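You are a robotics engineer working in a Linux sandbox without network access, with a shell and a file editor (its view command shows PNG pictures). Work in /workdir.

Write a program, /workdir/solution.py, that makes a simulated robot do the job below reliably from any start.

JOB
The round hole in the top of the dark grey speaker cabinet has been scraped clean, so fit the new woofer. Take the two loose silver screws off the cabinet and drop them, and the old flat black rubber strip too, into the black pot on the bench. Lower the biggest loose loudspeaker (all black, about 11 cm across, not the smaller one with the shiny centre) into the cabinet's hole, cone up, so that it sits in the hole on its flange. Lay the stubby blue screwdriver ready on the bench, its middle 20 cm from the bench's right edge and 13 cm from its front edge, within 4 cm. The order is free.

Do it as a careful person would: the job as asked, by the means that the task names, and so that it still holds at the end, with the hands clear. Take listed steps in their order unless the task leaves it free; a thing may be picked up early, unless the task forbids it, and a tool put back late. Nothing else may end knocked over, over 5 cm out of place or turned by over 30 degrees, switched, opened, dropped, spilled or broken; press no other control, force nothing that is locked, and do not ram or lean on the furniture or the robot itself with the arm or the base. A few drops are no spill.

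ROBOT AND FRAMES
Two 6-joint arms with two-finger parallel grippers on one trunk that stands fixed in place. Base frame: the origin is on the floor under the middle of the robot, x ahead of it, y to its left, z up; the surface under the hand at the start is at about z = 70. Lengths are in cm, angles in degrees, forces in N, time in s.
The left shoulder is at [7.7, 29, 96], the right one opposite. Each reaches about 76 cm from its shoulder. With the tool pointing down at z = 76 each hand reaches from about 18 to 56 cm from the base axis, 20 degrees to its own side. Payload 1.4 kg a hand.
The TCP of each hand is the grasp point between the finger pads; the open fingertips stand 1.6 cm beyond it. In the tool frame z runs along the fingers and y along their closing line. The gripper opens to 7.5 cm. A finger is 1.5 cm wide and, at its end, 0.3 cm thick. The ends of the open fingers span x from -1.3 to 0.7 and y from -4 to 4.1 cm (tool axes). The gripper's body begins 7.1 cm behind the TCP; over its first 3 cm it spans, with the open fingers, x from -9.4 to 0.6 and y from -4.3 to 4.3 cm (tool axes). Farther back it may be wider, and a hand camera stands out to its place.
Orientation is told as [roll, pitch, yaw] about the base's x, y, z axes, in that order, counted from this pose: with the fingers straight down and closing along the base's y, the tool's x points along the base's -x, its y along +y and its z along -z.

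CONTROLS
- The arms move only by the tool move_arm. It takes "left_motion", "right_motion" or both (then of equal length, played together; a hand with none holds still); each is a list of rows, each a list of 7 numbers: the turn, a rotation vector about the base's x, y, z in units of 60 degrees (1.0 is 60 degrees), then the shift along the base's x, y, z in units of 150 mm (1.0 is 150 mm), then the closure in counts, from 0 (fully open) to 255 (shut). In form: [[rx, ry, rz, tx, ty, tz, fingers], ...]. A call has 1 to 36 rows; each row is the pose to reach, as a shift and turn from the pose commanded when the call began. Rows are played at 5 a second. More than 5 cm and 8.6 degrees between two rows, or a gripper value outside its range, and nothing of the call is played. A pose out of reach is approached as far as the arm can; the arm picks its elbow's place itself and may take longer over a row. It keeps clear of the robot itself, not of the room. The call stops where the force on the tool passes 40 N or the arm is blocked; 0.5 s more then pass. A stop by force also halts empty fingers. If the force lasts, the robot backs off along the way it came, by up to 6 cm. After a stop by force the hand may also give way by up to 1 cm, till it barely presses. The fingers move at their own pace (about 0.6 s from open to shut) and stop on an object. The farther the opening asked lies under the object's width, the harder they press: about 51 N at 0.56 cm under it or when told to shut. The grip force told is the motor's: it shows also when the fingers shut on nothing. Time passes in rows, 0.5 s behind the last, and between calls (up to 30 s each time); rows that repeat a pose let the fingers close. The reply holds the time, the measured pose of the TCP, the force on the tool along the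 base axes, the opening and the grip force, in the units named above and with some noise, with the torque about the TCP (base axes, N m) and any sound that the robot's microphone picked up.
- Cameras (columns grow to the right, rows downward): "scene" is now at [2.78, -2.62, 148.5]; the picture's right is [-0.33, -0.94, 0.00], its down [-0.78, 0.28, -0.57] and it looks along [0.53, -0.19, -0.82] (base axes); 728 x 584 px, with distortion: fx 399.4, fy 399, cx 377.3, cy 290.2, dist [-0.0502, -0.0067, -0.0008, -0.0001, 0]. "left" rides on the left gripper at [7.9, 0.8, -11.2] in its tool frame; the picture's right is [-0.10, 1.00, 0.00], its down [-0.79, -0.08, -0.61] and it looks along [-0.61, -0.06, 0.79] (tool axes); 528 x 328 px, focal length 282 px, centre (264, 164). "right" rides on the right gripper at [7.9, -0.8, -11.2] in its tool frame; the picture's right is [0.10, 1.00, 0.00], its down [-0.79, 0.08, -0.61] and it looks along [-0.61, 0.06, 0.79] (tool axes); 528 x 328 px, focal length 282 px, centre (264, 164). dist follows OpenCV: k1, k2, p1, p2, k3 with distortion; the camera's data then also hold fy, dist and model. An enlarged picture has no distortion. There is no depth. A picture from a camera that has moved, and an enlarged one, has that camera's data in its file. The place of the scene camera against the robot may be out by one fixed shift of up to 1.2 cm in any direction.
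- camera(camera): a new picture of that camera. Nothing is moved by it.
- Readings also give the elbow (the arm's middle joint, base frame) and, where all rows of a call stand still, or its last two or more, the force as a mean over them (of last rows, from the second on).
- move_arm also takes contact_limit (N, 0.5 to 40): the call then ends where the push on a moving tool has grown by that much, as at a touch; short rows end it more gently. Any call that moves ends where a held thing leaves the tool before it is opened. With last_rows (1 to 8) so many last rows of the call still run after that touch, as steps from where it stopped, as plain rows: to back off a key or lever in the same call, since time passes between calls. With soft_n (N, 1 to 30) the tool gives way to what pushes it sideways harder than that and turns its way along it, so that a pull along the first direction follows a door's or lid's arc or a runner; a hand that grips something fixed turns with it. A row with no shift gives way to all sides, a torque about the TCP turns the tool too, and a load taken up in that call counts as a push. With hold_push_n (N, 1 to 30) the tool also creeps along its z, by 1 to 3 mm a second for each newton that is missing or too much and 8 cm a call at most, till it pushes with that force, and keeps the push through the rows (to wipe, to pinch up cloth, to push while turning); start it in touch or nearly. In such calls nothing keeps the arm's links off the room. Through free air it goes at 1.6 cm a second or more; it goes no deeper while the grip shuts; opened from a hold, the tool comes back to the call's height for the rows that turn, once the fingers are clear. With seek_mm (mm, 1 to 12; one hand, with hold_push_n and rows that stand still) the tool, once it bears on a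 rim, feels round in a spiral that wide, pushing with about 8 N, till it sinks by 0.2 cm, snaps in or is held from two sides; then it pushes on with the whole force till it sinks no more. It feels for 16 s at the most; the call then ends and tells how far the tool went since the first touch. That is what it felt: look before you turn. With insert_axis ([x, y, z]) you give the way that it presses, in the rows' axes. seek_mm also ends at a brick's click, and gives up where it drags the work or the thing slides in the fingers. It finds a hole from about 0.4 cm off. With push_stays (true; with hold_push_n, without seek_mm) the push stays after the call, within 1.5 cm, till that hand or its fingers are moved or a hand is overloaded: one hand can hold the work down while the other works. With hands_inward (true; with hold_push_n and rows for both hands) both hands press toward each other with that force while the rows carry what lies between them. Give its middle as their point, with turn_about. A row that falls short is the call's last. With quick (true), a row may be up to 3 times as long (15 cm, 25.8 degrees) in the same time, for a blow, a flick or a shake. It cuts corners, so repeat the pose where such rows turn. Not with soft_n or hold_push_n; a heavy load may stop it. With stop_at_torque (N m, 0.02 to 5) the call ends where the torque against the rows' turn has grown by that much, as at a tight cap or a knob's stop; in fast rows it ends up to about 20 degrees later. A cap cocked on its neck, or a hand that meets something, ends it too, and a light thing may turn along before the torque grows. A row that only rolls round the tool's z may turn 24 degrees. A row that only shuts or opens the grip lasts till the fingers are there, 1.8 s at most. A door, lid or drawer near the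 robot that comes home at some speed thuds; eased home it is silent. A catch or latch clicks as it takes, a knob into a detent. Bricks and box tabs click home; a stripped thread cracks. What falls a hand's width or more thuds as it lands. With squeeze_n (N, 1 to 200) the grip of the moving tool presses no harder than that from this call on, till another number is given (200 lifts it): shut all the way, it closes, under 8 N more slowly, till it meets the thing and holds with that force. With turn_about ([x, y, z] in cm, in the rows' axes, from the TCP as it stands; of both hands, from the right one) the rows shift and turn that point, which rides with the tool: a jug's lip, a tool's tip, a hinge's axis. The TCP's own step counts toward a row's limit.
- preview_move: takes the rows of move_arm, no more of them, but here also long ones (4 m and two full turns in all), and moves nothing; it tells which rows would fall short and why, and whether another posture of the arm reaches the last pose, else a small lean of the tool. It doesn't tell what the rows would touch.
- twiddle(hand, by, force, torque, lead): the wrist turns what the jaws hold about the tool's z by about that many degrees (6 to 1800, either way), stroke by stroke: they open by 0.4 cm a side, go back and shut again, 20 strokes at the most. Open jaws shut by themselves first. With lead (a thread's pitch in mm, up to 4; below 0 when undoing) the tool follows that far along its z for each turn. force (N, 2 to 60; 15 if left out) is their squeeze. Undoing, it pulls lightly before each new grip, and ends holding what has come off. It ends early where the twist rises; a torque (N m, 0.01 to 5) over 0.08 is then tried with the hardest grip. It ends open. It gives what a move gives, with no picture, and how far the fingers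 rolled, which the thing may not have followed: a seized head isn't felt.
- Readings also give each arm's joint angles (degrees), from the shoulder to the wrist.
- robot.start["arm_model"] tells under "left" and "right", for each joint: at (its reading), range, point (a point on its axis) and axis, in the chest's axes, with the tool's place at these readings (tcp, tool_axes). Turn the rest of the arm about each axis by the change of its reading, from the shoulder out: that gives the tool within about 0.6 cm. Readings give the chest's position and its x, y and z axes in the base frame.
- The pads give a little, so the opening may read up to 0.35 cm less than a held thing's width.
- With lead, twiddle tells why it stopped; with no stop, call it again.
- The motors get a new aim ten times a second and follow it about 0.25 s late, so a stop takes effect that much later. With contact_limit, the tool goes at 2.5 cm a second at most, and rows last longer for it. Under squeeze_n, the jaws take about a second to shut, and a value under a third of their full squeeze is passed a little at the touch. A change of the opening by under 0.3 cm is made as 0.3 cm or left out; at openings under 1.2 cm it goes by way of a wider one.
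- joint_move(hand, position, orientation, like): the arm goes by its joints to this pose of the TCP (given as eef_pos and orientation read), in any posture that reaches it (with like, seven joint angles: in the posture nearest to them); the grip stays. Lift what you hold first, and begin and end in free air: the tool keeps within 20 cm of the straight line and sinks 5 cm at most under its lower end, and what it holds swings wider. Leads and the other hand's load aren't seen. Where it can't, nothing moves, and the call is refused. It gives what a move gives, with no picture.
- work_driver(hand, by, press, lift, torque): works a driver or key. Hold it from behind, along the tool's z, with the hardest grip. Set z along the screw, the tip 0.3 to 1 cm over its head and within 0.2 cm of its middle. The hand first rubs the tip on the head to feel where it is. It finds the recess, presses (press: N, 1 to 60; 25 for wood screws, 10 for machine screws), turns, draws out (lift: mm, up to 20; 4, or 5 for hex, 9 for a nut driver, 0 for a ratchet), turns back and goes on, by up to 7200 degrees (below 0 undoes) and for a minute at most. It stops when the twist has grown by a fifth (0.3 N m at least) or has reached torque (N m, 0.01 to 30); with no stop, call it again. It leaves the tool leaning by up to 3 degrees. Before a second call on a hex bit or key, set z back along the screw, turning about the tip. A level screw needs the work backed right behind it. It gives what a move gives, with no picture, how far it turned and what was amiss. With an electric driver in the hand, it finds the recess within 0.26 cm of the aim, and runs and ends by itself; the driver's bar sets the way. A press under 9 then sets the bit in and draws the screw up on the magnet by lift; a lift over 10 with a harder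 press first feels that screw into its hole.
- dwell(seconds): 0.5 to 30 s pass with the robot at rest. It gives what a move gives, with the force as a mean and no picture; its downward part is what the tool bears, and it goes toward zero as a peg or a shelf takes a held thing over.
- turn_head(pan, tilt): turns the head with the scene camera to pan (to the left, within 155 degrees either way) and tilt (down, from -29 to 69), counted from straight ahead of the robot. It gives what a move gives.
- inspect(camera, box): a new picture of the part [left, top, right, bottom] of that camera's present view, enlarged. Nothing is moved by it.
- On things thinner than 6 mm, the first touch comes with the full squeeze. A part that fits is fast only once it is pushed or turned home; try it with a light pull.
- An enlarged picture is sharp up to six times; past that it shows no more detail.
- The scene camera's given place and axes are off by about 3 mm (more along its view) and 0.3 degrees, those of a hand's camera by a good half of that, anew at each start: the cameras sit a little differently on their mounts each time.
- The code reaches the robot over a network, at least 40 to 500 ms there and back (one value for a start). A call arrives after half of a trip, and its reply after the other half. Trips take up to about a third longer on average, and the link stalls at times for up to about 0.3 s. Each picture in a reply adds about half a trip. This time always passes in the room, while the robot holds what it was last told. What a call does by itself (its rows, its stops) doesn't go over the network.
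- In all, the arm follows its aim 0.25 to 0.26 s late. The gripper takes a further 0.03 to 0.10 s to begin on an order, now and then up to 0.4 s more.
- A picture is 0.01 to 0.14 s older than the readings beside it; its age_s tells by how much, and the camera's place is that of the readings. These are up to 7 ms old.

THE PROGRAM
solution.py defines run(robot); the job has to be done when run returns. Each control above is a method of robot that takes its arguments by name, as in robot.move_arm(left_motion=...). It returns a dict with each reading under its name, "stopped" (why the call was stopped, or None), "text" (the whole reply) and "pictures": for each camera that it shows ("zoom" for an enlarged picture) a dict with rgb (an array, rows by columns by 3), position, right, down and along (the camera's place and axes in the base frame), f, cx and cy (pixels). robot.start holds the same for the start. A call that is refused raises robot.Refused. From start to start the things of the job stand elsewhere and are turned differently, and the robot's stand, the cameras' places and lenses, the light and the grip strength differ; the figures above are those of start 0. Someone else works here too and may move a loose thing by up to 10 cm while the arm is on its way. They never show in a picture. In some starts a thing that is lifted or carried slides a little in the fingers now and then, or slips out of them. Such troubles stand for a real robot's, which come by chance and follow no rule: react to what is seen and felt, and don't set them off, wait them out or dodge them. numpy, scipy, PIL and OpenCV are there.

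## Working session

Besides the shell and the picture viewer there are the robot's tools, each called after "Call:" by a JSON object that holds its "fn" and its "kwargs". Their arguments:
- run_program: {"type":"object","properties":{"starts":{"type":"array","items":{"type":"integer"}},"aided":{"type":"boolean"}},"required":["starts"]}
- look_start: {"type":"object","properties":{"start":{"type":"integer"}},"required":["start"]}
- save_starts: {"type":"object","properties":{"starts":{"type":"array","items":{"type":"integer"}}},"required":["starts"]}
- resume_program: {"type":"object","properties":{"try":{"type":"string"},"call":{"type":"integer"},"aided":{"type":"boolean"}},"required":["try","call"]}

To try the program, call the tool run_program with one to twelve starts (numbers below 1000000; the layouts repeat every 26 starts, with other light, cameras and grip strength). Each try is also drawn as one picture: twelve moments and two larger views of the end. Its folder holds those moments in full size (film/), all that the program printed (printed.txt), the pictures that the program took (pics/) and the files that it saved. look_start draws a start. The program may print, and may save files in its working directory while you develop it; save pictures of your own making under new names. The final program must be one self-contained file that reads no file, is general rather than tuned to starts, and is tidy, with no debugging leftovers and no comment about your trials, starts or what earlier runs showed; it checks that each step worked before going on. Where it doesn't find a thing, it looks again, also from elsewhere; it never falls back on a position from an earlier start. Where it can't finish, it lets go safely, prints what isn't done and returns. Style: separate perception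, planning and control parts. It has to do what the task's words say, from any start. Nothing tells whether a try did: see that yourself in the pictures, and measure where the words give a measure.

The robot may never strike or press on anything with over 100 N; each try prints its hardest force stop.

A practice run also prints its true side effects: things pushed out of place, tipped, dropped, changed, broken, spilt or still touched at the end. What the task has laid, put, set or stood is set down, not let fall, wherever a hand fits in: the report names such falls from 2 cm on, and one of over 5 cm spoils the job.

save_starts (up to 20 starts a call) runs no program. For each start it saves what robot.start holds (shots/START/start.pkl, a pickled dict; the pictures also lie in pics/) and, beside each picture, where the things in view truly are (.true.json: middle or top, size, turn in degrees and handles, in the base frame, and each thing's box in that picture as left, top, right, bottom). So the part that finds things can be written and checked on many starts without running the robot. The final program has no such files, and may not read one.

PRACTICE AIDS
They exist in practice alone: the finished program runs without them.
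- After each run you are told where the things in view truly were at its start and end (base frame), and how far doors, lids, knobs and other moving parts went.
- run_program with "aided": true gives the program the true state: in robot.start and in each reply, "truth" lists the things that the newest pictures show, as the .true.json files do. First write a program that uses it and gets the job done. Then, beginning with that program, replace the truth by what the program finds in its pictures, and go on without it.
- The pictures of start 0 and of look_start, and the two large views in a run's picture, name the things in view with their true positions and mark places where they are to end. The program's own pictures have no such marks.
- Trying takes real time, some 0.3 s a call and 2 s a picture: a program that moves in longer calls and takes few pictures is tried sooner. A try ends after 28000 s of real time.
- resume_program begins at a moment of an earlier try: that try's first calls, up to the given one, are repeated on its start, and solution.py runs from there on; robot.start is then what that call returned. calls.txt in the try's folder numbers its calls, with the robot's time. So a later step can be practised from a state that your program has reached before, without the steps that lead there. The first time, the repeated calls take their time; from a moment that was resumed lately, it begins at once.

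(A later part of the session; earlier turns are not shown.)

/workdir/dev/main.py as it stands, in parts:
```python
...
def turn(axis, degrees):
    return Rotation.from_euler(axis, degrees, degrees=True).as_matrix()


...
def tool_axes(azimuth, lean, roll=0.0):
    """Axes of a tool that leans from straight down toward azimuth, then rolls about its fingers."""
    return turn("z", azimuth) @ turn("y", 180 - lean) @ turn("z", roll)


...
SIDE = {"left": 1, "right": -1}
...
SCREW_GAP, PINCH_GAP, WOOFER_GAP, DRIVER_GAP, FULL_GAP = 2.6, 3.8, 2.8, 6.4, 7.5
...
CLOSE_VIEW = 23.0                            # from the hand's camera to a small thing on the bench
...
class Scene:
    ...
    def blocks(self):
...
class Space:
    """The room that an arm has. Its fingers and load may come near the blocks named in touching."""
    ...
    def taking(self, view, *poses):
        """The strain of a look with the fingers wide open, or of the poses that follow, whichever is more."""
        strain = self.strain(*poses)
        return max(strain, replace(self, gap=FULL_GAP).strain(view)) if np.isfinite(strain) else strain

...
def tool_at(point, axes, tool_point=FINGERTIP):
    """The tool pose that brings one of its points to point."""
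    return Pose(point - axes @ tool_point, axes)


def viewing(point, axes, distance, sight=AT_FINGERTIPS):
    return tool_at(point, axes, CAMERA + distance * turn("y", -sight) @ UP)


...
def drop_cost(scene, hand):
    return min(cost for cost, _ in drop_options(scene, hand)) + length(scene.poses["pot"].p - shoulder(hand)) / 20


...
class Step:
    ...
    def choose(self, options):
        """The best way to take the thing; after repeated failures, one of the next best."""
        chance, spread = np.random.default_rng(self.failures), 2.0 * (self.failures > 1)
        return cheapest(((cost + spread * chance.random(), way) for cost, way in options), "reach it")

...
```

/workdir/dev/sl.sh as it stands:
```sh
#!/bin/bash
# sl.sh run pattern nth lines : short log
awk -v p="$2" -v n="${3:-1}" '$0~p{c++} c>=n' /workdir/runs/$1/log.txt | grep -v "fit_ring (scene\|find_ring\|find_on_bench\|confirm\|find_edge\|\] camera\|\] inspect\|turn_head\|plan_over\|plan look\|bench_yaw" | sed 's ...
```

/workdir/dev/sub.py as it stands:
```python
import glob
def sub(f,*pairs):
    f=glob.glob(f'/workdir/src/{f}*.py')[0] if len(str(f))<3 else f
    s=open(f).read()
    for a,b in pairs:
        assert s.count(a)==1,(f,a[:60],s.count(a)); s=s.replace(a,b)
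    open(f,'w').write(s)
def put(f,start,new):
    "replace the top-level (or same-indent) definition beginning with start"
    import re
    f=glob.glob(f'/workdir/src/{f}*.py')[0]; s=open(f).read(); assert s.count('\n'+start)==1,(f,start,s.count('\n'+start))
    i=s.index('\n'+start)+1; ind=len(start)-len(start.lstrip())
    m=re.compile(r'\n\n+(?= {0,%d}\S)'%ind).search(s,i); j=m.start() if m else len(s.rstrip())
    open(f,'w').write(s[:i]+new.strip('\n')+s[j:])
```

Call:
{"fn": "run_program", "kwargs": {"starts": [139,149,170,188,327,334], "aided": true}}

```text
start 139: the program ran to its end; ended at 349 s after 203 calls; force stops 0; side effects: none; picture: runs/065_start139/film.png
truly, at the start (base frame, cm): black rubber strip middle [37.2, 11.3, 70.1], turned -154.0 degrees; new four-inch woofer middle [37.1, -3.2, 72.4], turned -176.0 degrees; round woofer hole top [63.8, -8.7, 82.3], turned -54.0 degrees; stubby screwdriver middle [39.7, -17.4, 71.6], turned 99.0 degrees; repair bench top top [56.5, 34.8, 70.0], turned -90.0 degrees; low black pot middle [46.6, 21.3, 74.3], turned -173.0 degrees; pink repair ticket middle [54.0, -3.8, 70.1], its own corners [[55.1, -0.2, 70.0], [50.3, -3.8, 70.0], [52.9, -7.4, 70.0], [57.7, -3.9, 70.0]], 100% lying open; iron socket switch middle [22.2, -10.0, 61.1], turned to -12.0 degrees (shut -12.0, open 12.0); subwoofer cabinet middle [65.7, -7.3, 80.8], turned -54.0 degrees; right bench drawer middle [37.5, 18.0, 59.7], slid to 0.0 (shut 0.0, open 28.0)
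truly, at the end (base frame, cm): black rubber strip middle [41.6, 8.0, 70.1], turned -161.0 degrees; new four-inch woofer middle [37.2, -3.3, 72.4], turned -175.0 degrees; round woofer hole top [63.8, -8.7, 82.3], turned -54.0 degrees; stubby screwdriver middle [39.7, -17.4, 71.6], turned 99.0 degrees; low black pot middle [46.6, 21.3, 74.3], turned -173.0 degrees; pink repair ticket middle [54.0, -3.8, 70.1], its own corners [[55.1, -0.2, 70.0], [50.3, -3.8, 70.0], [52.9, -7.4, 70.0], [57.7, -3.9, 70.0]], 100% lying open; right bench drawer middle [37.5, 18.0, 59.7], slid to 0.0 (shut 0.0, open 28.0); terminal tag middle [61.4, 21.8, 75.1], turned -40.0 degrees; black speaker wire middle [65.9, 5.8, 72.4]; red speaker wire middle [65.9, 5.4, 72.3]; short cream wire middle [65.9, 20.1, 75.1], turned -90.0 degrees; subwoofer cabinet middle [65.7, -7.3, 80.8], turned -54.0 degrees; three-inch woofer middle [64.9, 24.4, 76.7], turned -78.0 degrees; amplifier board middle [60.6, 29.7, 76.6], turned -90.0 degrees; iron socket switch middle [22.2, -10.0, 61.1], turned to -12.0 degrees (shut -12.0, open 12.0); square speaker box middle [65.5, 25.3, 72.6], turned -90.0 degrees
truly, parts that move: iron socket switch turns from -12 (shut) to 12 (open) degrees: -12 at the start, -12 to -12 on the way, -12 at the end; right bench drawer slides from 0 (shut) to 280 (open) mm: 0 at the start, 0 to 0 on the way, 0 at the end; radio volume knob turns from 0 (shut) to 270 (open) degrees: 0 at the start, 0 to 0 on the way, 0 at the end; radio tuning knob turns from 0 (shut) to 270 (open) degrees: 0 at the start, 0 to 0 on the way, 0 at the end; radio tone knob turns from 0 (shut) to 270 (open) degrees: 0 at the start, 0 to 0 on the way, 0 at the end; radio mode slider slides from 0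 (shut) to 12 (open) mm: 0 at the start, 0 to 0 on the way, 0 at the end

start 149: the program ran to its end; ended at 332 s after 194 calls; force stops 0; side effects: none; picture: runs/065_start149/film.png
truly, at the start (base frame, cm): black rubber strip middle [37.5, 22.0, 70.1], turned 170.0 degrees; new four-inch woofer middle [34.9, 3.4, 72.4], turned 104.0 degrees; round woofer hole top [68.8, -3.7, 82.3], turned -54.0 degrees; stubby screwdriver middle [44.1, -11.8, 71.6], turned 157.0 degrees; low black pot middle [50.6, 25.3, 74.3], turned -59.0 degrees; iron socket switch middle [27.2, -5.0, 61.1], turned to -12.0 degrees (shut -12.0, open 12.0); right bench drawer middle [42.5, 23.0, 59.7], slid to 0.0 (shut 0.0, open 28.0); pink repair ticket middle [59.0, 1.2, 70.1], its own corners [[60.1, 4.8, 70.0], [55.3, 1.2, 70.0], [57.9, -2.4, 70.0], [62.7, 1.1, 70.0]], 100% lying open
truly, at the end (base frame, cm): black rubber strip middle [38.3, 17.3, 70.1], turned 173.0 degrees; black pot top [50.6, 25.3, 70.4], turned -59.0 degrees; new four-inch woofer middle [34.9, 3.4, 72.4], turned 104.0 degrees; round woofer hole top [68.8, -3.7, 82.3], turned -54.0 degrees; stubby screwdriver middle [44.1, -11.8, 71.6], turned 157.0 degrees; repair bench top top [61.5, 39.8, 70.0], turned -90.0 degrees; low black pot middle [50.6, 25.3, 74.3], turned -59.0 degrees; right bench drawer middle [42.5, 23.0, 59.7], slid to 0.0 (shut 0.0, open 28.0); pink repair ticket middle [59.0, 1.2, 70.1], its own corners [[60.1, 4.8, 70.0], [55.3, 1.2, 70.0], [57.9, -2.4, 70.0], [62.7, 1.1, 70.0]], 100% lying open; iron socket switch middle [27.2, -5.0, 61.1], turned to -12.0 degrees (shut -12.0, open 12.0); amplifier board middle [65.6, 34.7, 76.6], turned -90.0 degrees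; black speaker wire middle [70.9, 10.8, 72.4]; red speaker wire middle [70.9, 10.4, 72.3]; three-inch woofer middle [69.9, 29.4, 76.7], turned -78.0 degrees; square speaker box middle [70.5, 30.3, 72.6], turned -90.0 degrees; subwoofer cabinet middle [70.7, -2.3, 80.8], turned -54.0 degrees
truly, parts that move: iron socket switch turns from -12 (shut) to 12 (open) degrees: -12 at the start, -12 to -12 on the way, -12 at the end; right bench drawer slides from 0 (shut) to 280 (open) mm: 0 at the start, 0 to 0 on the way, 0 at the end; radio volume knob turns from 0 (shut) to 270 (open) degrees: 0 at the start, 0 to 0 on the way, 0 at the end; radio tuning knob turns from 0 (shut) to 270 (open) degrees: 0 at the start, 0 to 0 on the way, 0 at the end

start 170: the program ran to its end; ended at 448 s after 217 calls; force stops 0; side effects: none; picture: runs/065_start170/film.png
truly, at the start (base frame, cm): black rubber strip middle [35.2, 8.6, 70.1], turned 80.0 degrees; new four-inch woofer middle [26.8, -14.6, 72.4], turned -9.0 degrees; round woofer hole top [63.8, -8.7, 82.3], turned -54.0 degrees; stubby screwdriver middle [43.2, -20.1, 71.6], turned -72.0 degrees; repair bench top top [56.5, 34.8, 70.0], turned -90.0 degrees; low black pot middle [46.7, 23.4, 74.3], turned 87.0 degrees; pink repair ticket middle [54.0, -3.8, 70.1], its own corners [[55.1, -0.2, 70.0], [50.3, -3.8, 70.0], [52.9, -7.4, 70.0], [57.7, -3.9, 70.0]], 100% lying open; subwoofer cabinet middle [65.7, -7.3, 80.8], turned -54.0 degrees; right bench drawer middle [37.5, 18.0, 59.7], slid to 0.0 (shut 0.0, open 28.0)
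truly, at the end (base frame, cm): black rubber strip middle [44.3, 7.3, 70.1], turned 72.0 degrees; new four-inch woofer middle [26.8, -14.6, 72.4], turned -9.0 degrees; round woofer hole top [63.8, -8.7, 82.3], turned -54.0 degrees; stubby screwdriver middle [43.2, -20.1, 71.6], turned -72.0 degrees; pink repair ticket middle [54.0, -3.8, 70.1], its own corners [[55.1, -0.2, 70.0], [50.3, -3.8, 70.0], [52.9, -7.4, 70.0], [57.7, -3.9, 70.0]], 100% lying open; low black pot middle [46.7, 23.4, 74.3], turned 87.0 degrees; right bench drawer middle [37.5, 18.0, 59.7], slid to 0.0 (shut 0.0, open 28.0); subwoofer cabinet middle [65.7, -7.3, 80.8], turned -54.0 degrees; three-inch woofer middle [64.9, 24.4, 76.7], turned -78.0 degrees; square speaker box middle [65.5, 25.3, 72.6], turned -90.0 degrees; iron socket switch middle [22.2, -10.0, 61.1], turned to -12.0 degrees (shut -12.0, open 12.0); small transformer middle [71.8, 29.2, 76.3], turned -132.0 degrees; radio volume knob middle [59.1, 41.0, 80.6], turned to 0.0 degrees (shut 0.0, open 270.0); white cable middle [81.1, 16.8, 73.8]; small black driver middle [80.2, 20.5, 77.4], turned -110.0 degrees; black flat screwdriver middle [73.3, -22.6, 72.9], turned -83.0 degrees
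truly, parts that move: right bench drawer slides from 0 (shut) to 280 (open) mm: 0 at the start, 0 to 0 on the way, 0 at the end; radio volume knob turns from 0 (shut) to 270 (open) degrees: 0 at the start, 0 to 0 on the way, 0 at the end; radio tuning knob turns from 0 (shut) to 270 (open) degrees: 0 at the start, 0 to 0 on the way, 0 at the end; radio tone knob turns from 0 (shut) to 270 (open) degrees: 0 at the start, 0 to 0 on the way, 0 at the end; radio mode slider slides from 0 (shut) to 12 (open) mm: 0 at the start, 0 to 0 on the way, 0 at the end; iron socket switch turns from -12 (shut) to 12 (open) degrees: -12 at the start, -12 to -12 on the way, -12 at the end

start 188: the program ran to its end; ended at 302 s after 171 calls; force stops 2, the hardest at 40 N; side effects: none; picture: runs/065_start188/film.png
truly, at the start (base frame, cm): black rubber strip middle [28.2, 12.8, 70.1], turned -51.0 degrees; new four-inch woofer middle [38.5, 9.6, 72.4], turned 93.0 degrees; round woofer hole top [68.8, 1.3, 82.3], turned -54.0 degrees; stubby screwdriver middle [48.9, -8.8, 71.6], turned -50.0 degrees; repair bench top top [61.5, 44.8, 70.0], turned -90.0 degrees; low black pot middle [47.7, 26.8, 74.3], turned 158.0 degrees; iron socket switch middle [27.2, 0.0, 61.1], turned to -12.0 degrees (shut -12.0, open 12.0); pink repair ticket middle [59.0, 6.2, 70.1], its own corners [[60.1, 9.8, 70.0], [55.3, 6.3, 70.0], [57.9, 2.6, 70.0], [62.7, 6.1, 70.0]], 100% lying open
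truly, at the end (base frame, cm): black rubber strip middle [28.6, 12.7, 70.1], turned -73.0 degrees; new four-inch woofer middle [40.4, 8.5, 72.4], turned 88.0 degrees; round woofer hole top [68.8, 1.3, 82.3], turned -54.0 degrees; stubby screwdriver middle [48.9, -8.8, 71.6], turned -50.0 degrees; iron socket switch middle [27.2, 0.0, 61.1], turned to -12.0 degrees (shut -12.0, open 12.0); low black pot middle [47.7, 26.8, 74.3], turned 158.0 degrees; right bench drawer middle [42.5, 28.0, 59.7], slid to 0.0 (shut 0.0, open 28.0); pink repair ticket middle [59.0, 6.2, 70.1], its own corners [[60.1, 9.8, 70.0], [55.3, 6.3, 70.0], [57.9, 2.6, 70.0], [62.7, 6.1, 70.0]], 100% lying open; terminal tag middle [66.4, 31.8, 75.1], turned -40.0 degrees; black speaker wire middle [70.9, 15.8, 72.4]; red speaker wire middle [70.9, 15.4, 72.3]; subwoofer cabinet middle [70.7, 2.7, 80.8], turned -54.0 degrees; amplifier board middle [65.6, 39.7, 76.6], turned -90.0 degrees
truly, parts that move: iron socket switch turns from -12 (shut) to 12 (open) degrees: -12 at the start, -12 to -12 on the way, -12 at the end; right bench drawer slides from 0 (shut) to 280 (open) mm: 0 at the start, 0 to 0 on the way, 0 at the end

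start 327: the program ran to its end; ended at 388 s after 218 calls; force stops 0; side effects: none; picture: runs/065_start327/film.png
truly, at the start (base frame, cm): black rubber strip middle [39.9, 12.9, 70.1], turned 117.0 degrees; new four-inch woofer middle [45.0, -0.3, 72.4], turned 18.0 degrees; stubby screwdriver middle [45.9, -13.9, 71.6], turned -87.0 degrees; repair bench top top [61.5, 39.8, 70.0], turned -90.0 degrees; low black pot middle [54.0, 23.1, 74.3], turned -150.0 degrees; iron socket switch middle [27.2, -5.0, 61.1], turned to -12.0 degrees (shut -12.0, open 12.0); right bench drawer middle [42.5, 23.0, 59.7], slid to 0.0 (shut 0.0, open 28.0)
truly, at the end (base frame, cm): black rubber strip middle [39.6, 11.8, 70.1], turned 115.0 degrees; new four-inch woofer middle [45.0, -0.3, 72.4], turned 18.0 degrees; round woofer hole top [68.8, -3.7, 82.3], turned -54.0 degrees; stubby screwdriver middle [45.9, -13.9, 71.6], turned -87.0 degrees; low black pot middle [54.0, 23.1, 74.3], turned -150.0 degrees; right bench drawer middle [42.5, 23.0, 59.7], slid to 0.0 (shut 0.0, open 28.0); pink repair ticket middle [59.0, 1.2, 70.1], its own corners [[60.1, 4.8, 70.0], [55.3, 1.2, 70.0], [57.9, -2.4, 70.0], [62.7, 1.1, 70.0]], 100% lying open; iron socket switch middle [27.2, -5.0, 61.1], turned to -12.0 degrees (shut -12.0, open 12.0); subwoofer cabinet middle [70.7, -2.3, 80.8], turned -54.0 degrees; three-inch woofer middle [69.9, 29.4, 76.7], turned -78.0 degrees; square speaker box middle [70.5, 30.3, 72.6], turned -90.0 degrees; radio volume knob middle [64.1, 46.0, 80.6], turned to 0.0 degrees (shut 0.0, open 270.0); small transformer middle [76.8, 34.2, 76.3], turned -132.0 degrees; radio tuning knob middle [64.1, 48.3, 80.6], turned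 to 0.0 degrees (shut 0.0, open 270.0)
truly, parts that move: iron socket switch turns from -12 (shut) to 12 (open) degrees: -12 at the start, -12 to -12 on the way, -12 at the end; right bench drawer slides from 0 (shut) to 280 (open) mm: 0 at the start, 0 to 0 on the way, 0 at the end; radio volume knob turns from 0 (shut) to 270 (open) degrees: 0 at the start, 0 to 0 on the way, 0 at the end; radio tuning knob turns from 0 (shut) to 270 (open) degrees: 0 at the start, 0 to 0 on the way, 0 at the end

start 334: the program ran to its end; ended at 374 s after 204 calls; force stops 0; side effects: none; picture: runs/065_start334/film.png
truly, at the start (base frame, cm): black rubber strip middle [38.1, 24.4, 70.1], turned -167.0 degrees; new four-inch woofer middle [32.0, -8.0, 72.4], turned -152.0 degrees; round woofer hole top [68.8, -8.7, 82.3], turned -54.0 degrees; stubby screwdriver middle [47.1, -17.6, 71.6], turned 162.0 degrees; repair bench top top [61.5, 34.8, 70.0], turned -90.0 degrees; low black pot middle [53.3, 22.3, 74.3], turned -138.0 degrees; iron socket switch middle [27.2, -10.0, 61.1], turned to -12.0 degrees (shut -12.0, open 12.0); pink repair ticket middle [59.0, -3.8, 70.1], its own corners [[60.1, -0.2, 70.0], [55.3, -3.8, 70.0], [57.9, -7.4, 70.0], [62.7, -3.9, 70.0]], 100% lying open; right bench drawer middle [42.5, 18.0, 59.7], slid to 0.0 (shut 0.0, open 28.0)
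truly, at the end (base frame, cm): black rubber strip middle [38.1, 30.8, 70.1], turned -158.0 degrees; black pot top [53.3, 22.3, 70.4], turned -138.0 degrees; new four-inch woofer middle [32.0, -8.0, 72.4], turned -152.0 degrees; round woofer hole top [68.8, -8.7, 82.3], turned -54.0 degrees; stubby screwdriver middle [47.1, -17.6, 71.6], turned 162.0 degrees; repair bench top top [61.5, 34.8, 70.0], turned -90.0 degrees; low black pot middle [53.3, 22.3, 74.3], turned -138.0 degrees; right bench drawer middle [42.5, 18.0, 59.7], slid to 0.0 (shut 0.0, open 28.0); amplifier board middle [65.6, 29.7, 76.6], turned -90.0 degrees; radio volume knob middle [64.1, 41.0, 80.6], turned to 0.0 degrees (shut 0.0, open 270.0); radio tuning knob middle [64.1, 43.3, 80.6], turned to 0.0 degrees (shut 0.0, open 270.0); radio tone knob middle [64.1, 45.6, 80.6], turned to 0.0 degrees (shut 0.0, open 270.0); three-inch woofer middle [69.9, 24.4, 76.7], turned -78.0 degrees; square speaker box middle [70.5, 25.3, 72.6], turned -90.0 degrees; portable radio middle [66.5, 49.5, 75.6], turned -90.0 degrees; left bench drawer middle [42.5, 62.0, 59.7], slid to 0.0 (shut 0.0, open 28.0)
truly, parts that move: iron socket switch turns from -12 (shut) to 12 (open) degrees: -12 at the start, -12 to -12 on the way, -12 at the end; right bench drawer slides from 0 (shut) to 280 (open) mm: 0 at the start, 0 to 0 on the way, 0 at the end; radio volume knob turns from 0 (shut) to 270 (open) degrees: 0 at the start, 0 to 0 on the way, 0 at the end; radio tuning knob turns from 0 (shut) to 270 (open) degrees: 0 at the start, 0 to 0 on the way, 0 at the end; radio tone knob turns from 0 (shut) to 270 (open) degrees: 0 at the start, 0 to 0 on the way, 0 at the end; left bench drawer slides from 0 (shut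) to 280 (open) mm: 0 at the start, 0 to 0 on the way, 0 at the end
```

```bash
cd /workdir && for d in runs/065_*; do echo $d; grep ^RES $d/log.txt | cut -c5- | sort -n -s -k1,1 | sed 's/  */ /g' | tr '\n' '|'; echo; done
```

```text
runs/065_start139
-7 ok 1.12 1.12 [0. 0.13]|-4 ok 1.14 1.12 [-0.24 0.02]|-4 ok 1.16 1.16 [-0.33 0.09]|-2 ok 1.16 1.14 [-0.06 0.47]|0 ok 1.16 1.16 [0.53 0.11]|0 ok 1.14 1.14 [0.56 0.09]|0 ok 1.12 1.12 [0.29 0.12]|0 ok 1.16 1.16 [0.48 0.11]|2 BAD fingers shut to 0.0 cm [0.13 0.89]|4 BAD s now the measured one [0.41 0.11]|4 BAD fingers shut to 0.0 cm [0.27 0.8 ]|7 BAD fingers shut to 0.0 cm [0.39 0.64]|
runs/065_start149
-7 BAD fingers shut to 0.0 cm [-0.21 0.25]|-4 BAD ped out of the fingers [-0.37 0.11]|-4 BAD fingers shut to 0.0 cm [0.06 0.18]|-2 ok 1.2 1.2 [-0.18 0.21]|0 ok 1.19 1.19 [-0.5 0.07]|0 BAD ped out of the fingers [-0.17 0.13]|0 ok 1.2 1.2 [-0.41 0.07]|0 ok 1.22 1.22 [-0.5 0.08]|2 ok 1.2 1.2 [-0.24 0.06]|4 ok 1.2 1.2 [0.07 0.17]|4 ok 1.2 1.2 [0.37 0.08]|7 BAD ped out of the fingers [0. 0.14]|
runs/065_start170
-7 ok 1.19 1.19 [-0.19 0.07]|-4 ok 1.2 1.19 [-0.41 0.06]|-4 ok 1.19 1.19 [-0.48 0.05]|-2 ok 1.23 1.21 [0.55 0.04]|0 ok 1.19 1.19 [0.65 0.08]|0 ok 1.19 1.19 [0.58 0.06]|0 ok 1.2 1.2 [0.59 0.05]|0 ok 1.19 1.19 [0.57 0.05]|2 ok 1.2 1.2 [0.64 0.09]|4 BAD fingers shut to 0.0 cm [0.16 0.08]|4 BAD fingers shut to 0.0 cm [0.11 0.1 ]|7 BAD fingers shut to 0.0 cm [0.59 0.09]|
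runs/065_start188
-7 BAD ped out of the fingers [0.14 0.05]|-4 BAD ped out of the fingers [0.55 0.15]|-4 BAD fingers shut to 0.0 cm [-0.81 0.01]|-2 BAD fingers shut to 0.0 cm [-0.75 0.03]|0 BAD s now the measured one [0.35 0.16]|0 BAD fingers shut to 0.0 cm [1.14 0.35]|0 BAD s now the measured one [0.12 0.13]|0 BAD fingers shut to 0.0 cm [-0.23 0.12]|2 BAD ped out of the fingers [0.28 0.15]|4 BAD fingers shut to 0.0 cm [0.44 0.17]|4 BAD fingers shut to 0.0 cm [0.39 0.1 ]|7 BAD ingers shut to 0.02 cm [0.25 0.16]|
runs/065_start327
-7 BAD fingers shut to 0.0 cm [-0.32 0.14]|-4 ok 1.22 1.21 [0.1 0.14]|-4 ok 1.21 1.22 [0.09 0.14]|-2 ok 1.21 1.19 [-0.4 0.09]|0 ok 1.22 1.21 [-0.56 0.07]|0 ok 1.21 1.21 [-0.57 0.05]|0 ok 1.21 1.21 [-0.29 0.06]|0 ok 1.19 1.19 [-0.52 0.07]|2 ok 1.19 1.19 [0.01 0.03]|4 ok 1.19 1.19 [0.52 0.07]|4 ok 1.19 1.19 [0.55 0.09]|7 ok 1.19 1.15 [0.52 0.08]|
runs/065_start334
-7 ok 1.13 1.13 [-0.4 0.14]|-4 ok 1.19 1.19 [-0.43 0.08]|-4 ok 1.13 1.13 [-0.36 0.09]|-2 ok 1.16 1.16 [-0.19 0.05]|0 ok 1.13 1.13 [0.52 0.04]|0 ok 1.13 1.13 [0.53 0.03]|0 ok 1.16 1.13 [0.4 0.04]|0 ok 1.11 1.11 [0.5 0.04]|2 ok 1.16 1.16 [0.56 0.06]|4 ok 1.13 1.13 [0.43 0.06]|4 BAD ped out of the fingers [0.52 0.07]|7 ok 1.19 1.19 [-0.01 0.17]|
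```

```bash
cd /workdir && python3 - <<'Q'
import sys; sys.path.insert(0,'dev')
from sub import sub,put
put('3','def pinching_options','''
def pinching_options(scene, thing, places, cant):
    """Costs of the hands and their poses in the frame of a thin thing on the bench, at one of the places along it.

    Skew fingers are a last resort: they tend to turn the thing rather than to grip it.
    """
    for hand in SIDE:
        dropping, space = drop_cost(scene, hand), Space(hand, scene.blocks(), PINCH_GAP, ("bench",))
        for end, skew, lean, along in product((0, 180), range(-30, 31, 15), range(-30, 31, 10), places):
            grip = tool_at(np.array([along, 0, 0]), tool_axes(end + skew, lean) @ turn("x", cant))
            grasp = thing @ grip
            strain = space.taking(viewing(thing.p, grasp.R, CLOSE_VIEW), grasp)
            yield dropping + strain + ((lean + 6) / 16) ** 2 + abs(along) + (skew / 8) ** 2, (hand, grip)
''') if False else None
sub('3',('def pinching_options(scene, thing, places):','def pinching_options(scene, thing, places, cant):'),
('    Shutting fingers turn a skew thing straight.','    Skew fingers are a last resort: they tend to turn the thing rather than to grip it.'),
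('product((0, 180), (-30, 0, 30), range(-30, 31, 10), places)','product((0, 180), range(-30, 31, 15), range(-30, 31, 10), places)'),
('tool_at(np.array([along, 0, 0]), tool_axes(end + skew, lean))','tool_at(np.array([along, 0, 0]), tool_axes(end + skew, lean) @ turn("x", cant))'),
('abs(lean + 10) / 20 + abs(along) + abs(skew) / 12','((lean + 6) / 16) ** 2 + abs(along) + (skew / 8) ** 2'))
sub('4',('0.06, 200, 30','0.06, 200, 12'))
sub('6',('''        hand, self.grip = self.choose(pinching_options(self.scene, self.scene.poses[self.name], places))
''','''        cant = (0, 0, 3, -3)[self.failures % 4]     # the fingertips may not be as level as they read
        hand, self.grip = self.choose(pinching_options(self.scene, self.scene.poses[self.name], places, cant))
'''))
Q
cat runs/064_*/log.txt | grep -A12 -E "^RES \S+ \S+ 12 " | grep -E " 2r .*gap (1\.[7-9]|2\.[0-4]|3\.[0-5])" | sed 's/.*gap//' | tr -d '\n'; echo; echo 412; bash dev/sl.sh 063_start412 Screws.take 1 75 135 | grep -v "IntoPot\|fit_woofer\|2[0-9]r \[\|3[0-9]r \["
```

```text
 2.49  1.88  1.75  2.48  1.72  1.8  2.46  1.9  2.44  1.96  1.92  1.89  2.46  1.74  2.49  1.88  2.49  1.8  2.45  2.46  2.45  2.48  1.8  2.48 
412
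## Screws.take
 plan reach it (8.61 (left az-24/68))
 [10] l 2r [0. 0. 0.] -> [14.94 52.01 104.19] az68/22 F [0.2, 0.5, 2.3] gap 2.63 
 fit_ring (left <[68.98 -7.62 86.68] y34 t0.0> 5.54) -> <[69.07 -8.21 85.51] y35 t4.0>
 plan reach it (11.44 (left az-23/71))
 [14] l 9r [4.83 2.93 -2.07] -> [64.24 4.84 94.47] az-23/54 F [-11.3, 5.1, -2.8] gap 2.63 
 fit_ring (left <[70.91 -7.49 86.75] y35 t0.0> 5.54) -> <[71.25 -7.77 86.65] y35 t0.3>
 sight_screw (left [73.08 1.09 87.9] 1.50) -> [73.08 1.1 87.9]
 [17] l 14r [9.33 -3.52 -5.18] -> [73.15 1.06 89.56] az-23/71 F [-16.1, 6.8, 1.7] gap 2.63 
 [18] l 3r [0.03 -0.02 0.99] -> [73.35 0.96 89.97] az-23/72 F [-12.7, 5.3, 0.5] gap 2.63 
 [19] l 3r [-0.23 0.11 -0.09] -> [73.15 1.12 89.52] az-23/71 F [10.7, -4.8, -0.6] gap 2.63 
 [20] l 3r [-0.06 -0.09 0.3] -> [73.1 1.11 89.44] az-23/71 F [5.2, -3.3, -2.1] gap 2.63 
 [21] l 3r [0. -0.02 0.35] -> [73.07 1.16 89.42] az-23/70 F [10.1, -4.5, -2.2] gap 2.63 
 [22] l 7r [-0.19 -0.09 -3.01] -> [73.1 0.97 89.09] az-23/72 F [-1.2, -0.6, 1.7] gap 2.63 
 [23] l 3r [0.03 0.19 -0.8] -> [73.1 0.93 88.34] az-23/71 F [-14.8, 6.2, 2.4] gap 2.63 
 [24] l 3r [0.01 0.12 -0.27] -> [73.14 1.04 88.19] az-23/71 F [-5.1, 1.5, 1.7] gap 2.63 
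 [25] l 5r [0. 0. 0.] -> [73.14 1.02 87.99] az-23/71 F [-6.9, 3.1, 2.7] gap 0.0 squeeze_n
 !! Screws.take the fingers shut to 0.0 cm
## Step.let_go
 [26] l 2r [0. 0. 0.] -> [73.15 1.07 87.99] az-23/71 F [-5.1, 1.4, 1.3] gap 1.0 
 [27] l 8r [0.06 -0.03 6.53] -> [73.01 1.25 91.6] az-23/70 F [-1.1, 0.9, -3.1] gap 1.0 
 [28] l 4r [0.07 -0.23 0.97] -> [73.01 1.18 92.45] az-23/70 F [-0.1, 0.3, -1.9] gap 1.0 
## Screws.done
 TRUE old screw [70.6, 0.3, 87.1] 9.0 80
 screws_on_cabinet (scene <[68.96 -7.61 86.7] y36 t0.0> SHINING_SCREW) -> (S[1.86 7.13 1.3] S<[6.92 6.18 0.3] y-135 t0.0>)
## Screws.take
 plan reach it (7.23 (left az-27/59))
 [37] l 2r [0. 0. 0.] -> [15.01 51.95 105.41] az67/23 F [0.0, 0.0, -0.5] gap 2.59 
 fit_ring (left <[68.96 -7.61 86.7] y36 t0.0> 5.54) -> <[68.68 -7.93 85.54] y36 t3.9>
 plan reach it (7.47 (left az-34/65))
 [40] l 11r [5.55 1.27 -4.65] -> [63.5 2.14 93.85] az-34/54 F [-8.0, 2.4, -0.8] gap 2.59 
 fit_ring (left <[70.77 -7.32 86.9] y36 t0.0> 5.54) -> <[70.98 -7.79 86.67] y36 t0.6>
 sight_screw (left [68.29 -0.93 87.93] 1.50) -> [68.15 -1.12 87.87]
 [43] l 10r [4.37 -3.48 -4.07] -> [67.84 -0.98 90.06] az-35/65 F [-7.0, 3.1, 0.9] gap 2.59 
 [44] l 8r [-0.1 0.12 -2.39] -> [67.93 -1.05 88.44] az-35/66 F [0.1, -0.4, 1.8] gap 2.59 
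 [45] l 3r [-0.1 0.12 -0.19] -> [67.93 -0.98 88.22] az-34/66 F [-1.2, 0.6, 0.8] gap 2.59 
 [46] l 5r [0. 0. 0.] -> [68.13 -1.29 88.76] az-34/67 F [-0.5, 0.4, 0.9] gap 0.55 squeeze_n
 [47] l 8r [0.17 -0.08 6.58] -> [67.81 -0.96 92.31] az-34/65 F [5.7, -2.0, -2.5] gap 0.55 
 [48] l 4r [0.22 -0.26 1.02] -> [68.14 -1.2 93.71] az-34/66 F [12.8, -6.0, 0.7] gap 0.55 
 [49] l 10r [-9.92 0.2 0.03] -> [58.25 -1.07 93.99] az-34/66 F [7.7, -3.4, -0.6] gap 0.55 
 plan reach the pot (1.85 az-8/30)
 [50] l 15r [-7.43 25.75 -6.21] -> [49.93 24.16 87.29] az-7/30 F [1.6, -0.9, -0.2] gap 0.55 
 TRUE old screw [49.2, 23.8, 87.2] -61.0 46
 fit_ring (left <[53.76 23.4 78.5] y-0 t0.0> 5.10) -> <[53.01 22.46 77.68] y-0 t4.1>
 [52] l 9r [2.81 -1.7 -5.2] -> [54.18 23.34 83.16] az-7/30 F [-4.9, 0.7, 1.2] gap 0.55 
 TRUE old screw [51.9, 22.8, 82.5] -61.0 50
 fit_ring (left <[55.2 23.13 78.47] y-0 t0.0> 5.10) -> <[55.03 22.72 78.41] y-0 t0.3>
 [54] l 8r [-0.11 -0.5 -5.55] -> [54.21 22.83 78.] az-8/30 F [0.4, 0.5, 2.2] gap 0.55 
 [55] l 2r [0. 0. 0.] -> [54.28 22.75 78.02] az-8/30 F [0.1, 1.0, 1.7] gap 2.04 
 [56] l 12r [0.27 -0.04 10.21] -> [54.06 22.76 86.64] az-8/30 F [0.6, 0.7, -2.3] gap 2.04 
## Screws.done
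 TRUE old screw [50.6, 21.1, 70.6] 68.0 80
 screws_on_cabinet (scene <[68.97 -7.61 86.69] y34 t0.0> SHINING_SCREW) -> (S<[6.76 6.35 0.3] y-133 t0.0>)
 screws_on_cabinet (scene <[68.97 -7.61 86.69] y34 t0.0> SCREW_ON_PANEL) -> (S<[6.72 6.54 0.3] y-121 t0.0>)
## Screws.take
 plan reach it (13.58 (left az-24/65))
 [64] l 2r [0. 0. 0.] -> [14.89 52. 104.66] az69/23 F [0.8, 0.1, 0.1] gap 2.66 
 fit_ring (left <[68.97 -7.61 86.69] y34 t0.0> 5.54) -> <[69.11 -8.2 85.48] y35 t4.2>
 plan reach it (14.35 (left az-23/71))
 [67] l 19r [12.78 0.3 -8.22] -> [71.37 2.13 88.9] az-23/71 F [3.4, -2.4, -0.1] gap 2.66 
 [68] l 3r [0.02 0.26 0.67] -> [71.49 2.23 89.06] az-23/71 F [8.5, -3.8, -1.1] gap 2.66 
 [69] l 3r [-0.15 0.21 0.] -> [71.24 2.51 88.38] az-23/70 F [6.2, -2.4, -1.4] gap 2.66 
 [70] l 3r [0.06 0.03 0.47] -> [71.24 2.54 88.37] az-23/71 F [3.4, -1.2, -1.6] gap 2.66 
 [71] l 3r [0.09 -0.01 0.58] -> [71.28 2.64 88.64] az-23/71 F [5.2, -3.4, -3.9] gap 2.66 
 [72] l 14r [0. 0. 0.] -> [71.85 2.24 88.17] az-23/74 F [-6.4, 2.4, 3.6] gap 2.63 T
 [73] l 5r [0. 0. 0.] -> [71.86 2.25 88.16] az-23/75 F [-3.4, 0.9, 3.5] gap 0.11 squeeze_n
```

```bash
cd /workdir && echo 415; grep -E "^## Worker.(\w+).(take|set_down|push)|FINISHED|!!" runs/063_start415/log.txt | cut -c1-90 | tr '\n' '|'; echo; echo 418; bash dev/sl.sh 063_start418 Woofer.take 1 62 135 | grep -v "2[0-9]r \[\|3[0-9]r \["
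```

```text
415
## Worker.Screws.take|## Worker.Screws.take|#### FINISHED screw True 135.8 goal None yaw 0.31271040439605713|## Worker.Strip.take|#### FINISHED strip True 203.2 goal None yaw 0.31271040439605713|## Worker.Woofer.take|#### FINISHED woofer True 327.2 goal None yaw 0.31271040439605713|## Worker.Screwdriver.take|## Worker.Screwdriver.take|#### FINISHED screwdriver True 557.0 goal [32.56 -2.08 70.  ] yaw 0.31271040439605713|
418
## Woofer.take
 plan reach it (22.66 (right <[5.71 0.54 0.42] y140 t140.0> 50 -90 [0. 0. 1.]))
 [100] r 2r [0. 0. 0.] -> [15.22 -52.02 104.66] az-68/23 F [1.4, -1.2, 1.1] gap 7.49 
 fit_woofer (right <[28.55 -21.98 74.8] y24 t0.0> 3.00) -> <[26.49 -22.22 74.61] y20 t1.3>
 [103] r 2r [0. 0. 0.] -> [29.42 -14.3 84.45] az-102/42 F [-1.4, -1.6, 0.0] gap 2.79 
 [104] r 9r [4. -4.77 -7.1] -> [32.48 -17.72 77.48] az-107/41 F [-0.1, 0.3, 1.2] gap 2.79 
 [105] r 3r [0.37 0.02 0.35] -> [32.61 -17.91 77.32] az-107/41 F [0.8, 1.1, -1.5] gap 2.79 
 [106] r 3r [0.13 0.06 0.13] -> [32.64 -18. 77.32] az-107/41 F [0.2, -0.7, -0.9] gap 2.79 
 [107] r 3r [0.04 0.19 0.16] -> [32.69 -17.9 77.32] az-106/40 F [1.9, 3.2, -2.3] gap 2.79 
 [108] r 9r [-0.46 -2.03 -2.25] -> [32.3 -19.65 75.27] az-106/40 F [2.0, 2.4, -1.5] gap 2.79 
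 [109] r 13r [-0.84 -2.98 4.1] -> [31.7 -22.51 79.04] az-105/39 F [3.3, 3.0, -2.7] gap 2.79 
 [110] r 5r [0. 0. 0.] -> [31.68 -22.53 79.05] az-105/39 F [2.4, 2.8, -2.1] gap 0.0 squeeze_n
 !! Woofer.take the fingers shut to 0.0 cm
## Step.let_go
 [111] r 2r [0. 0. 0.] -> [31.55 -22.65 79.2] az-106/39 F [0.5, 1.0, -1.5] gap 1.0 
 [112] r 10r [0.79 2.87 6.22] -> [32.37 -20.28 85.34] az-105/40 F [0.3, -1.0, -3.0] gap 1.0 
## Woofer.done
 TRUE new four-inch woofer [27.5, -23.6, 72.4] 154.0 0
 fit_woofer (scene <[28.11 -22.73 74.8] y0 t0.0> 0.30) -> <[28.27 -22.78 74.58] y19 t0.1>
## Woofer.take
 plan reach it (23.48 (right <[5.62 0.54 0.42] y150 t140.0> 60 -90 [0. 0. 1.]))
 [117] r 2r [0. 0. 0.] -> [14.99 -51.75 104.24] az-66/22 F [1.4, -1.0, 1.9] gap 7.5 
 fit_woofer (right <[28.27 -22.78 74.8] y19 t0.0> 3.00) -> <[26.22 -22.99 74.65] y15 t1.5>
 [120] r 2r [0. 0. 0.] -> [28.42 -15.28 84.67] az-97/41 F [-0.9, -1.2, 0.5] gap 2.84 
 [121] r 10r [5.14 -4.83 -6.93] -> [32.45 -19.01 77.74] az-102/40 F [-3.7, -2.6, 1.6] gap 2.84 
 [122] r 9r [-0.46 -2.01 -2.45] -> [32.14 -20.95 75.19] az-101/40 F [-0.2, 1.5, 0.5] gap 2.84 
 [123] r 13r [-0.36 -2.97 4.32] -> [31.79 -23.86 78.93] az-101/40 F [5.2, 3.1, -3.5] gap 2.84 
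 [124] r 5r [0. 0. 0.] -> [31.79 -23.9 78.92] az-101/40 F [1.7, 1.4, -1.7] gap 0.0 squeeze_n
 !! Woofer.take the fingers shut to 0.0 cm
## Step.let_go
 [125] r 2r [0. 0. 0.] -> [31.79 -23.94 78.96] az-101/40 F [2.6, 1.4, -2.4] gap 1.0 
 [126] r 10r [0.57 2.97 6.09] -> [32.3 -21.56 84.97] az-101/40 F [0.8, -0.5, -1.5] gap 1.0 
## Woofer.done
 TRUE new four-inch woofer [27.2, -24.7, 72.4] 138.0 0
 fit_woofer (scene <[27.93 -23.89 74.8] y0 t0.0> 0.30) -> <[28.04 -23.91 74.61] y3 t0.1>
## Woofer.take
 plan reach it (17.29 (right <[0.3 6.26 0.23] y-0 t120.0> 0 90 [0. 0. 1.]))
 [131] r 2r [0. 0. 0.] -> [14.92 -51.8 104.08] az-68/22 F [0.4, -0.7, -0.6] gap 7.5 
 fit_woofer (right <[28.04 -23.91 74.8] y3 t0.0> 3.00) -> <[26.11 -24.64 74.42] y-1 t1.7>
 [135] r 2r [0. 0. 0.] -> [30.52 -14.41 83.3] az-84/53 F [0.3, -2.1, 1.2] gap 2.86 
 [136] r 8r [-3.35 -2.24 -6.7] -> [26.39 -16.21 76.24] az-87/61 F [1.0, -0.7, 1.3] gap 2.86 
 [137] r 9r [0.45 -2.52 -1.19] -> [26.37 -18.93 74.68] az-87/61 F [0.5, 1.8, -1.9] gap 2.86 
 [138] r 3r [0.15 0.14 0.18] -> [26.48 -18.91 74.73] az-87/60 F [-0.8, 1.9, -2.3] gap 2.86 
 [139] r 9r [0.09 -2.11 2.42] -> [26.71 -20.51 76.69] az-87/59 F [0.1, 3.5, -3.6] gap 2.87 
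 [140] r 5r [0. 0. 0.] -> [26.64 -21.47 77.91] az-87/63 F [1.3, 1.5, -1.3] gap 0.25 squeeze_n
## Woofer.put
 plan seat it from this grasp (6.76 <[36.44 -46.43 89.17] y90 t100.0>)
 plan show it to the camera (1.85 <[36.44 -46.43 104.17] y90 t100.0>)
 TRUE new four-inch woofer [42.6, -47.9, 99.0] -137.0 12
 fit_held_woofer (scene <[42.75 -47.5 101.07] y-178 t20.6> 6) -> <[43.5 -47.17 101.02] y177 t11.2>
 [145] r 12r [0.29 0.82 -5.09] -> [36.29 -46.32 98.67] az1/80 F [-1.9, -1.3, -1.6] gap 0.19 
 [146] r 3r [0.2 -0.27 0.12] -> [36.38 -46.42 98.51] az1/80 F [-1.7, 2.5, -3.8] gap 0.19 
 [147] r 9r [0.07 -0.1 -3.48] -> [36.55 -46.75 95.19] az0/80 F [-1.6, 0.6, -1.7] gap 0.19 
```

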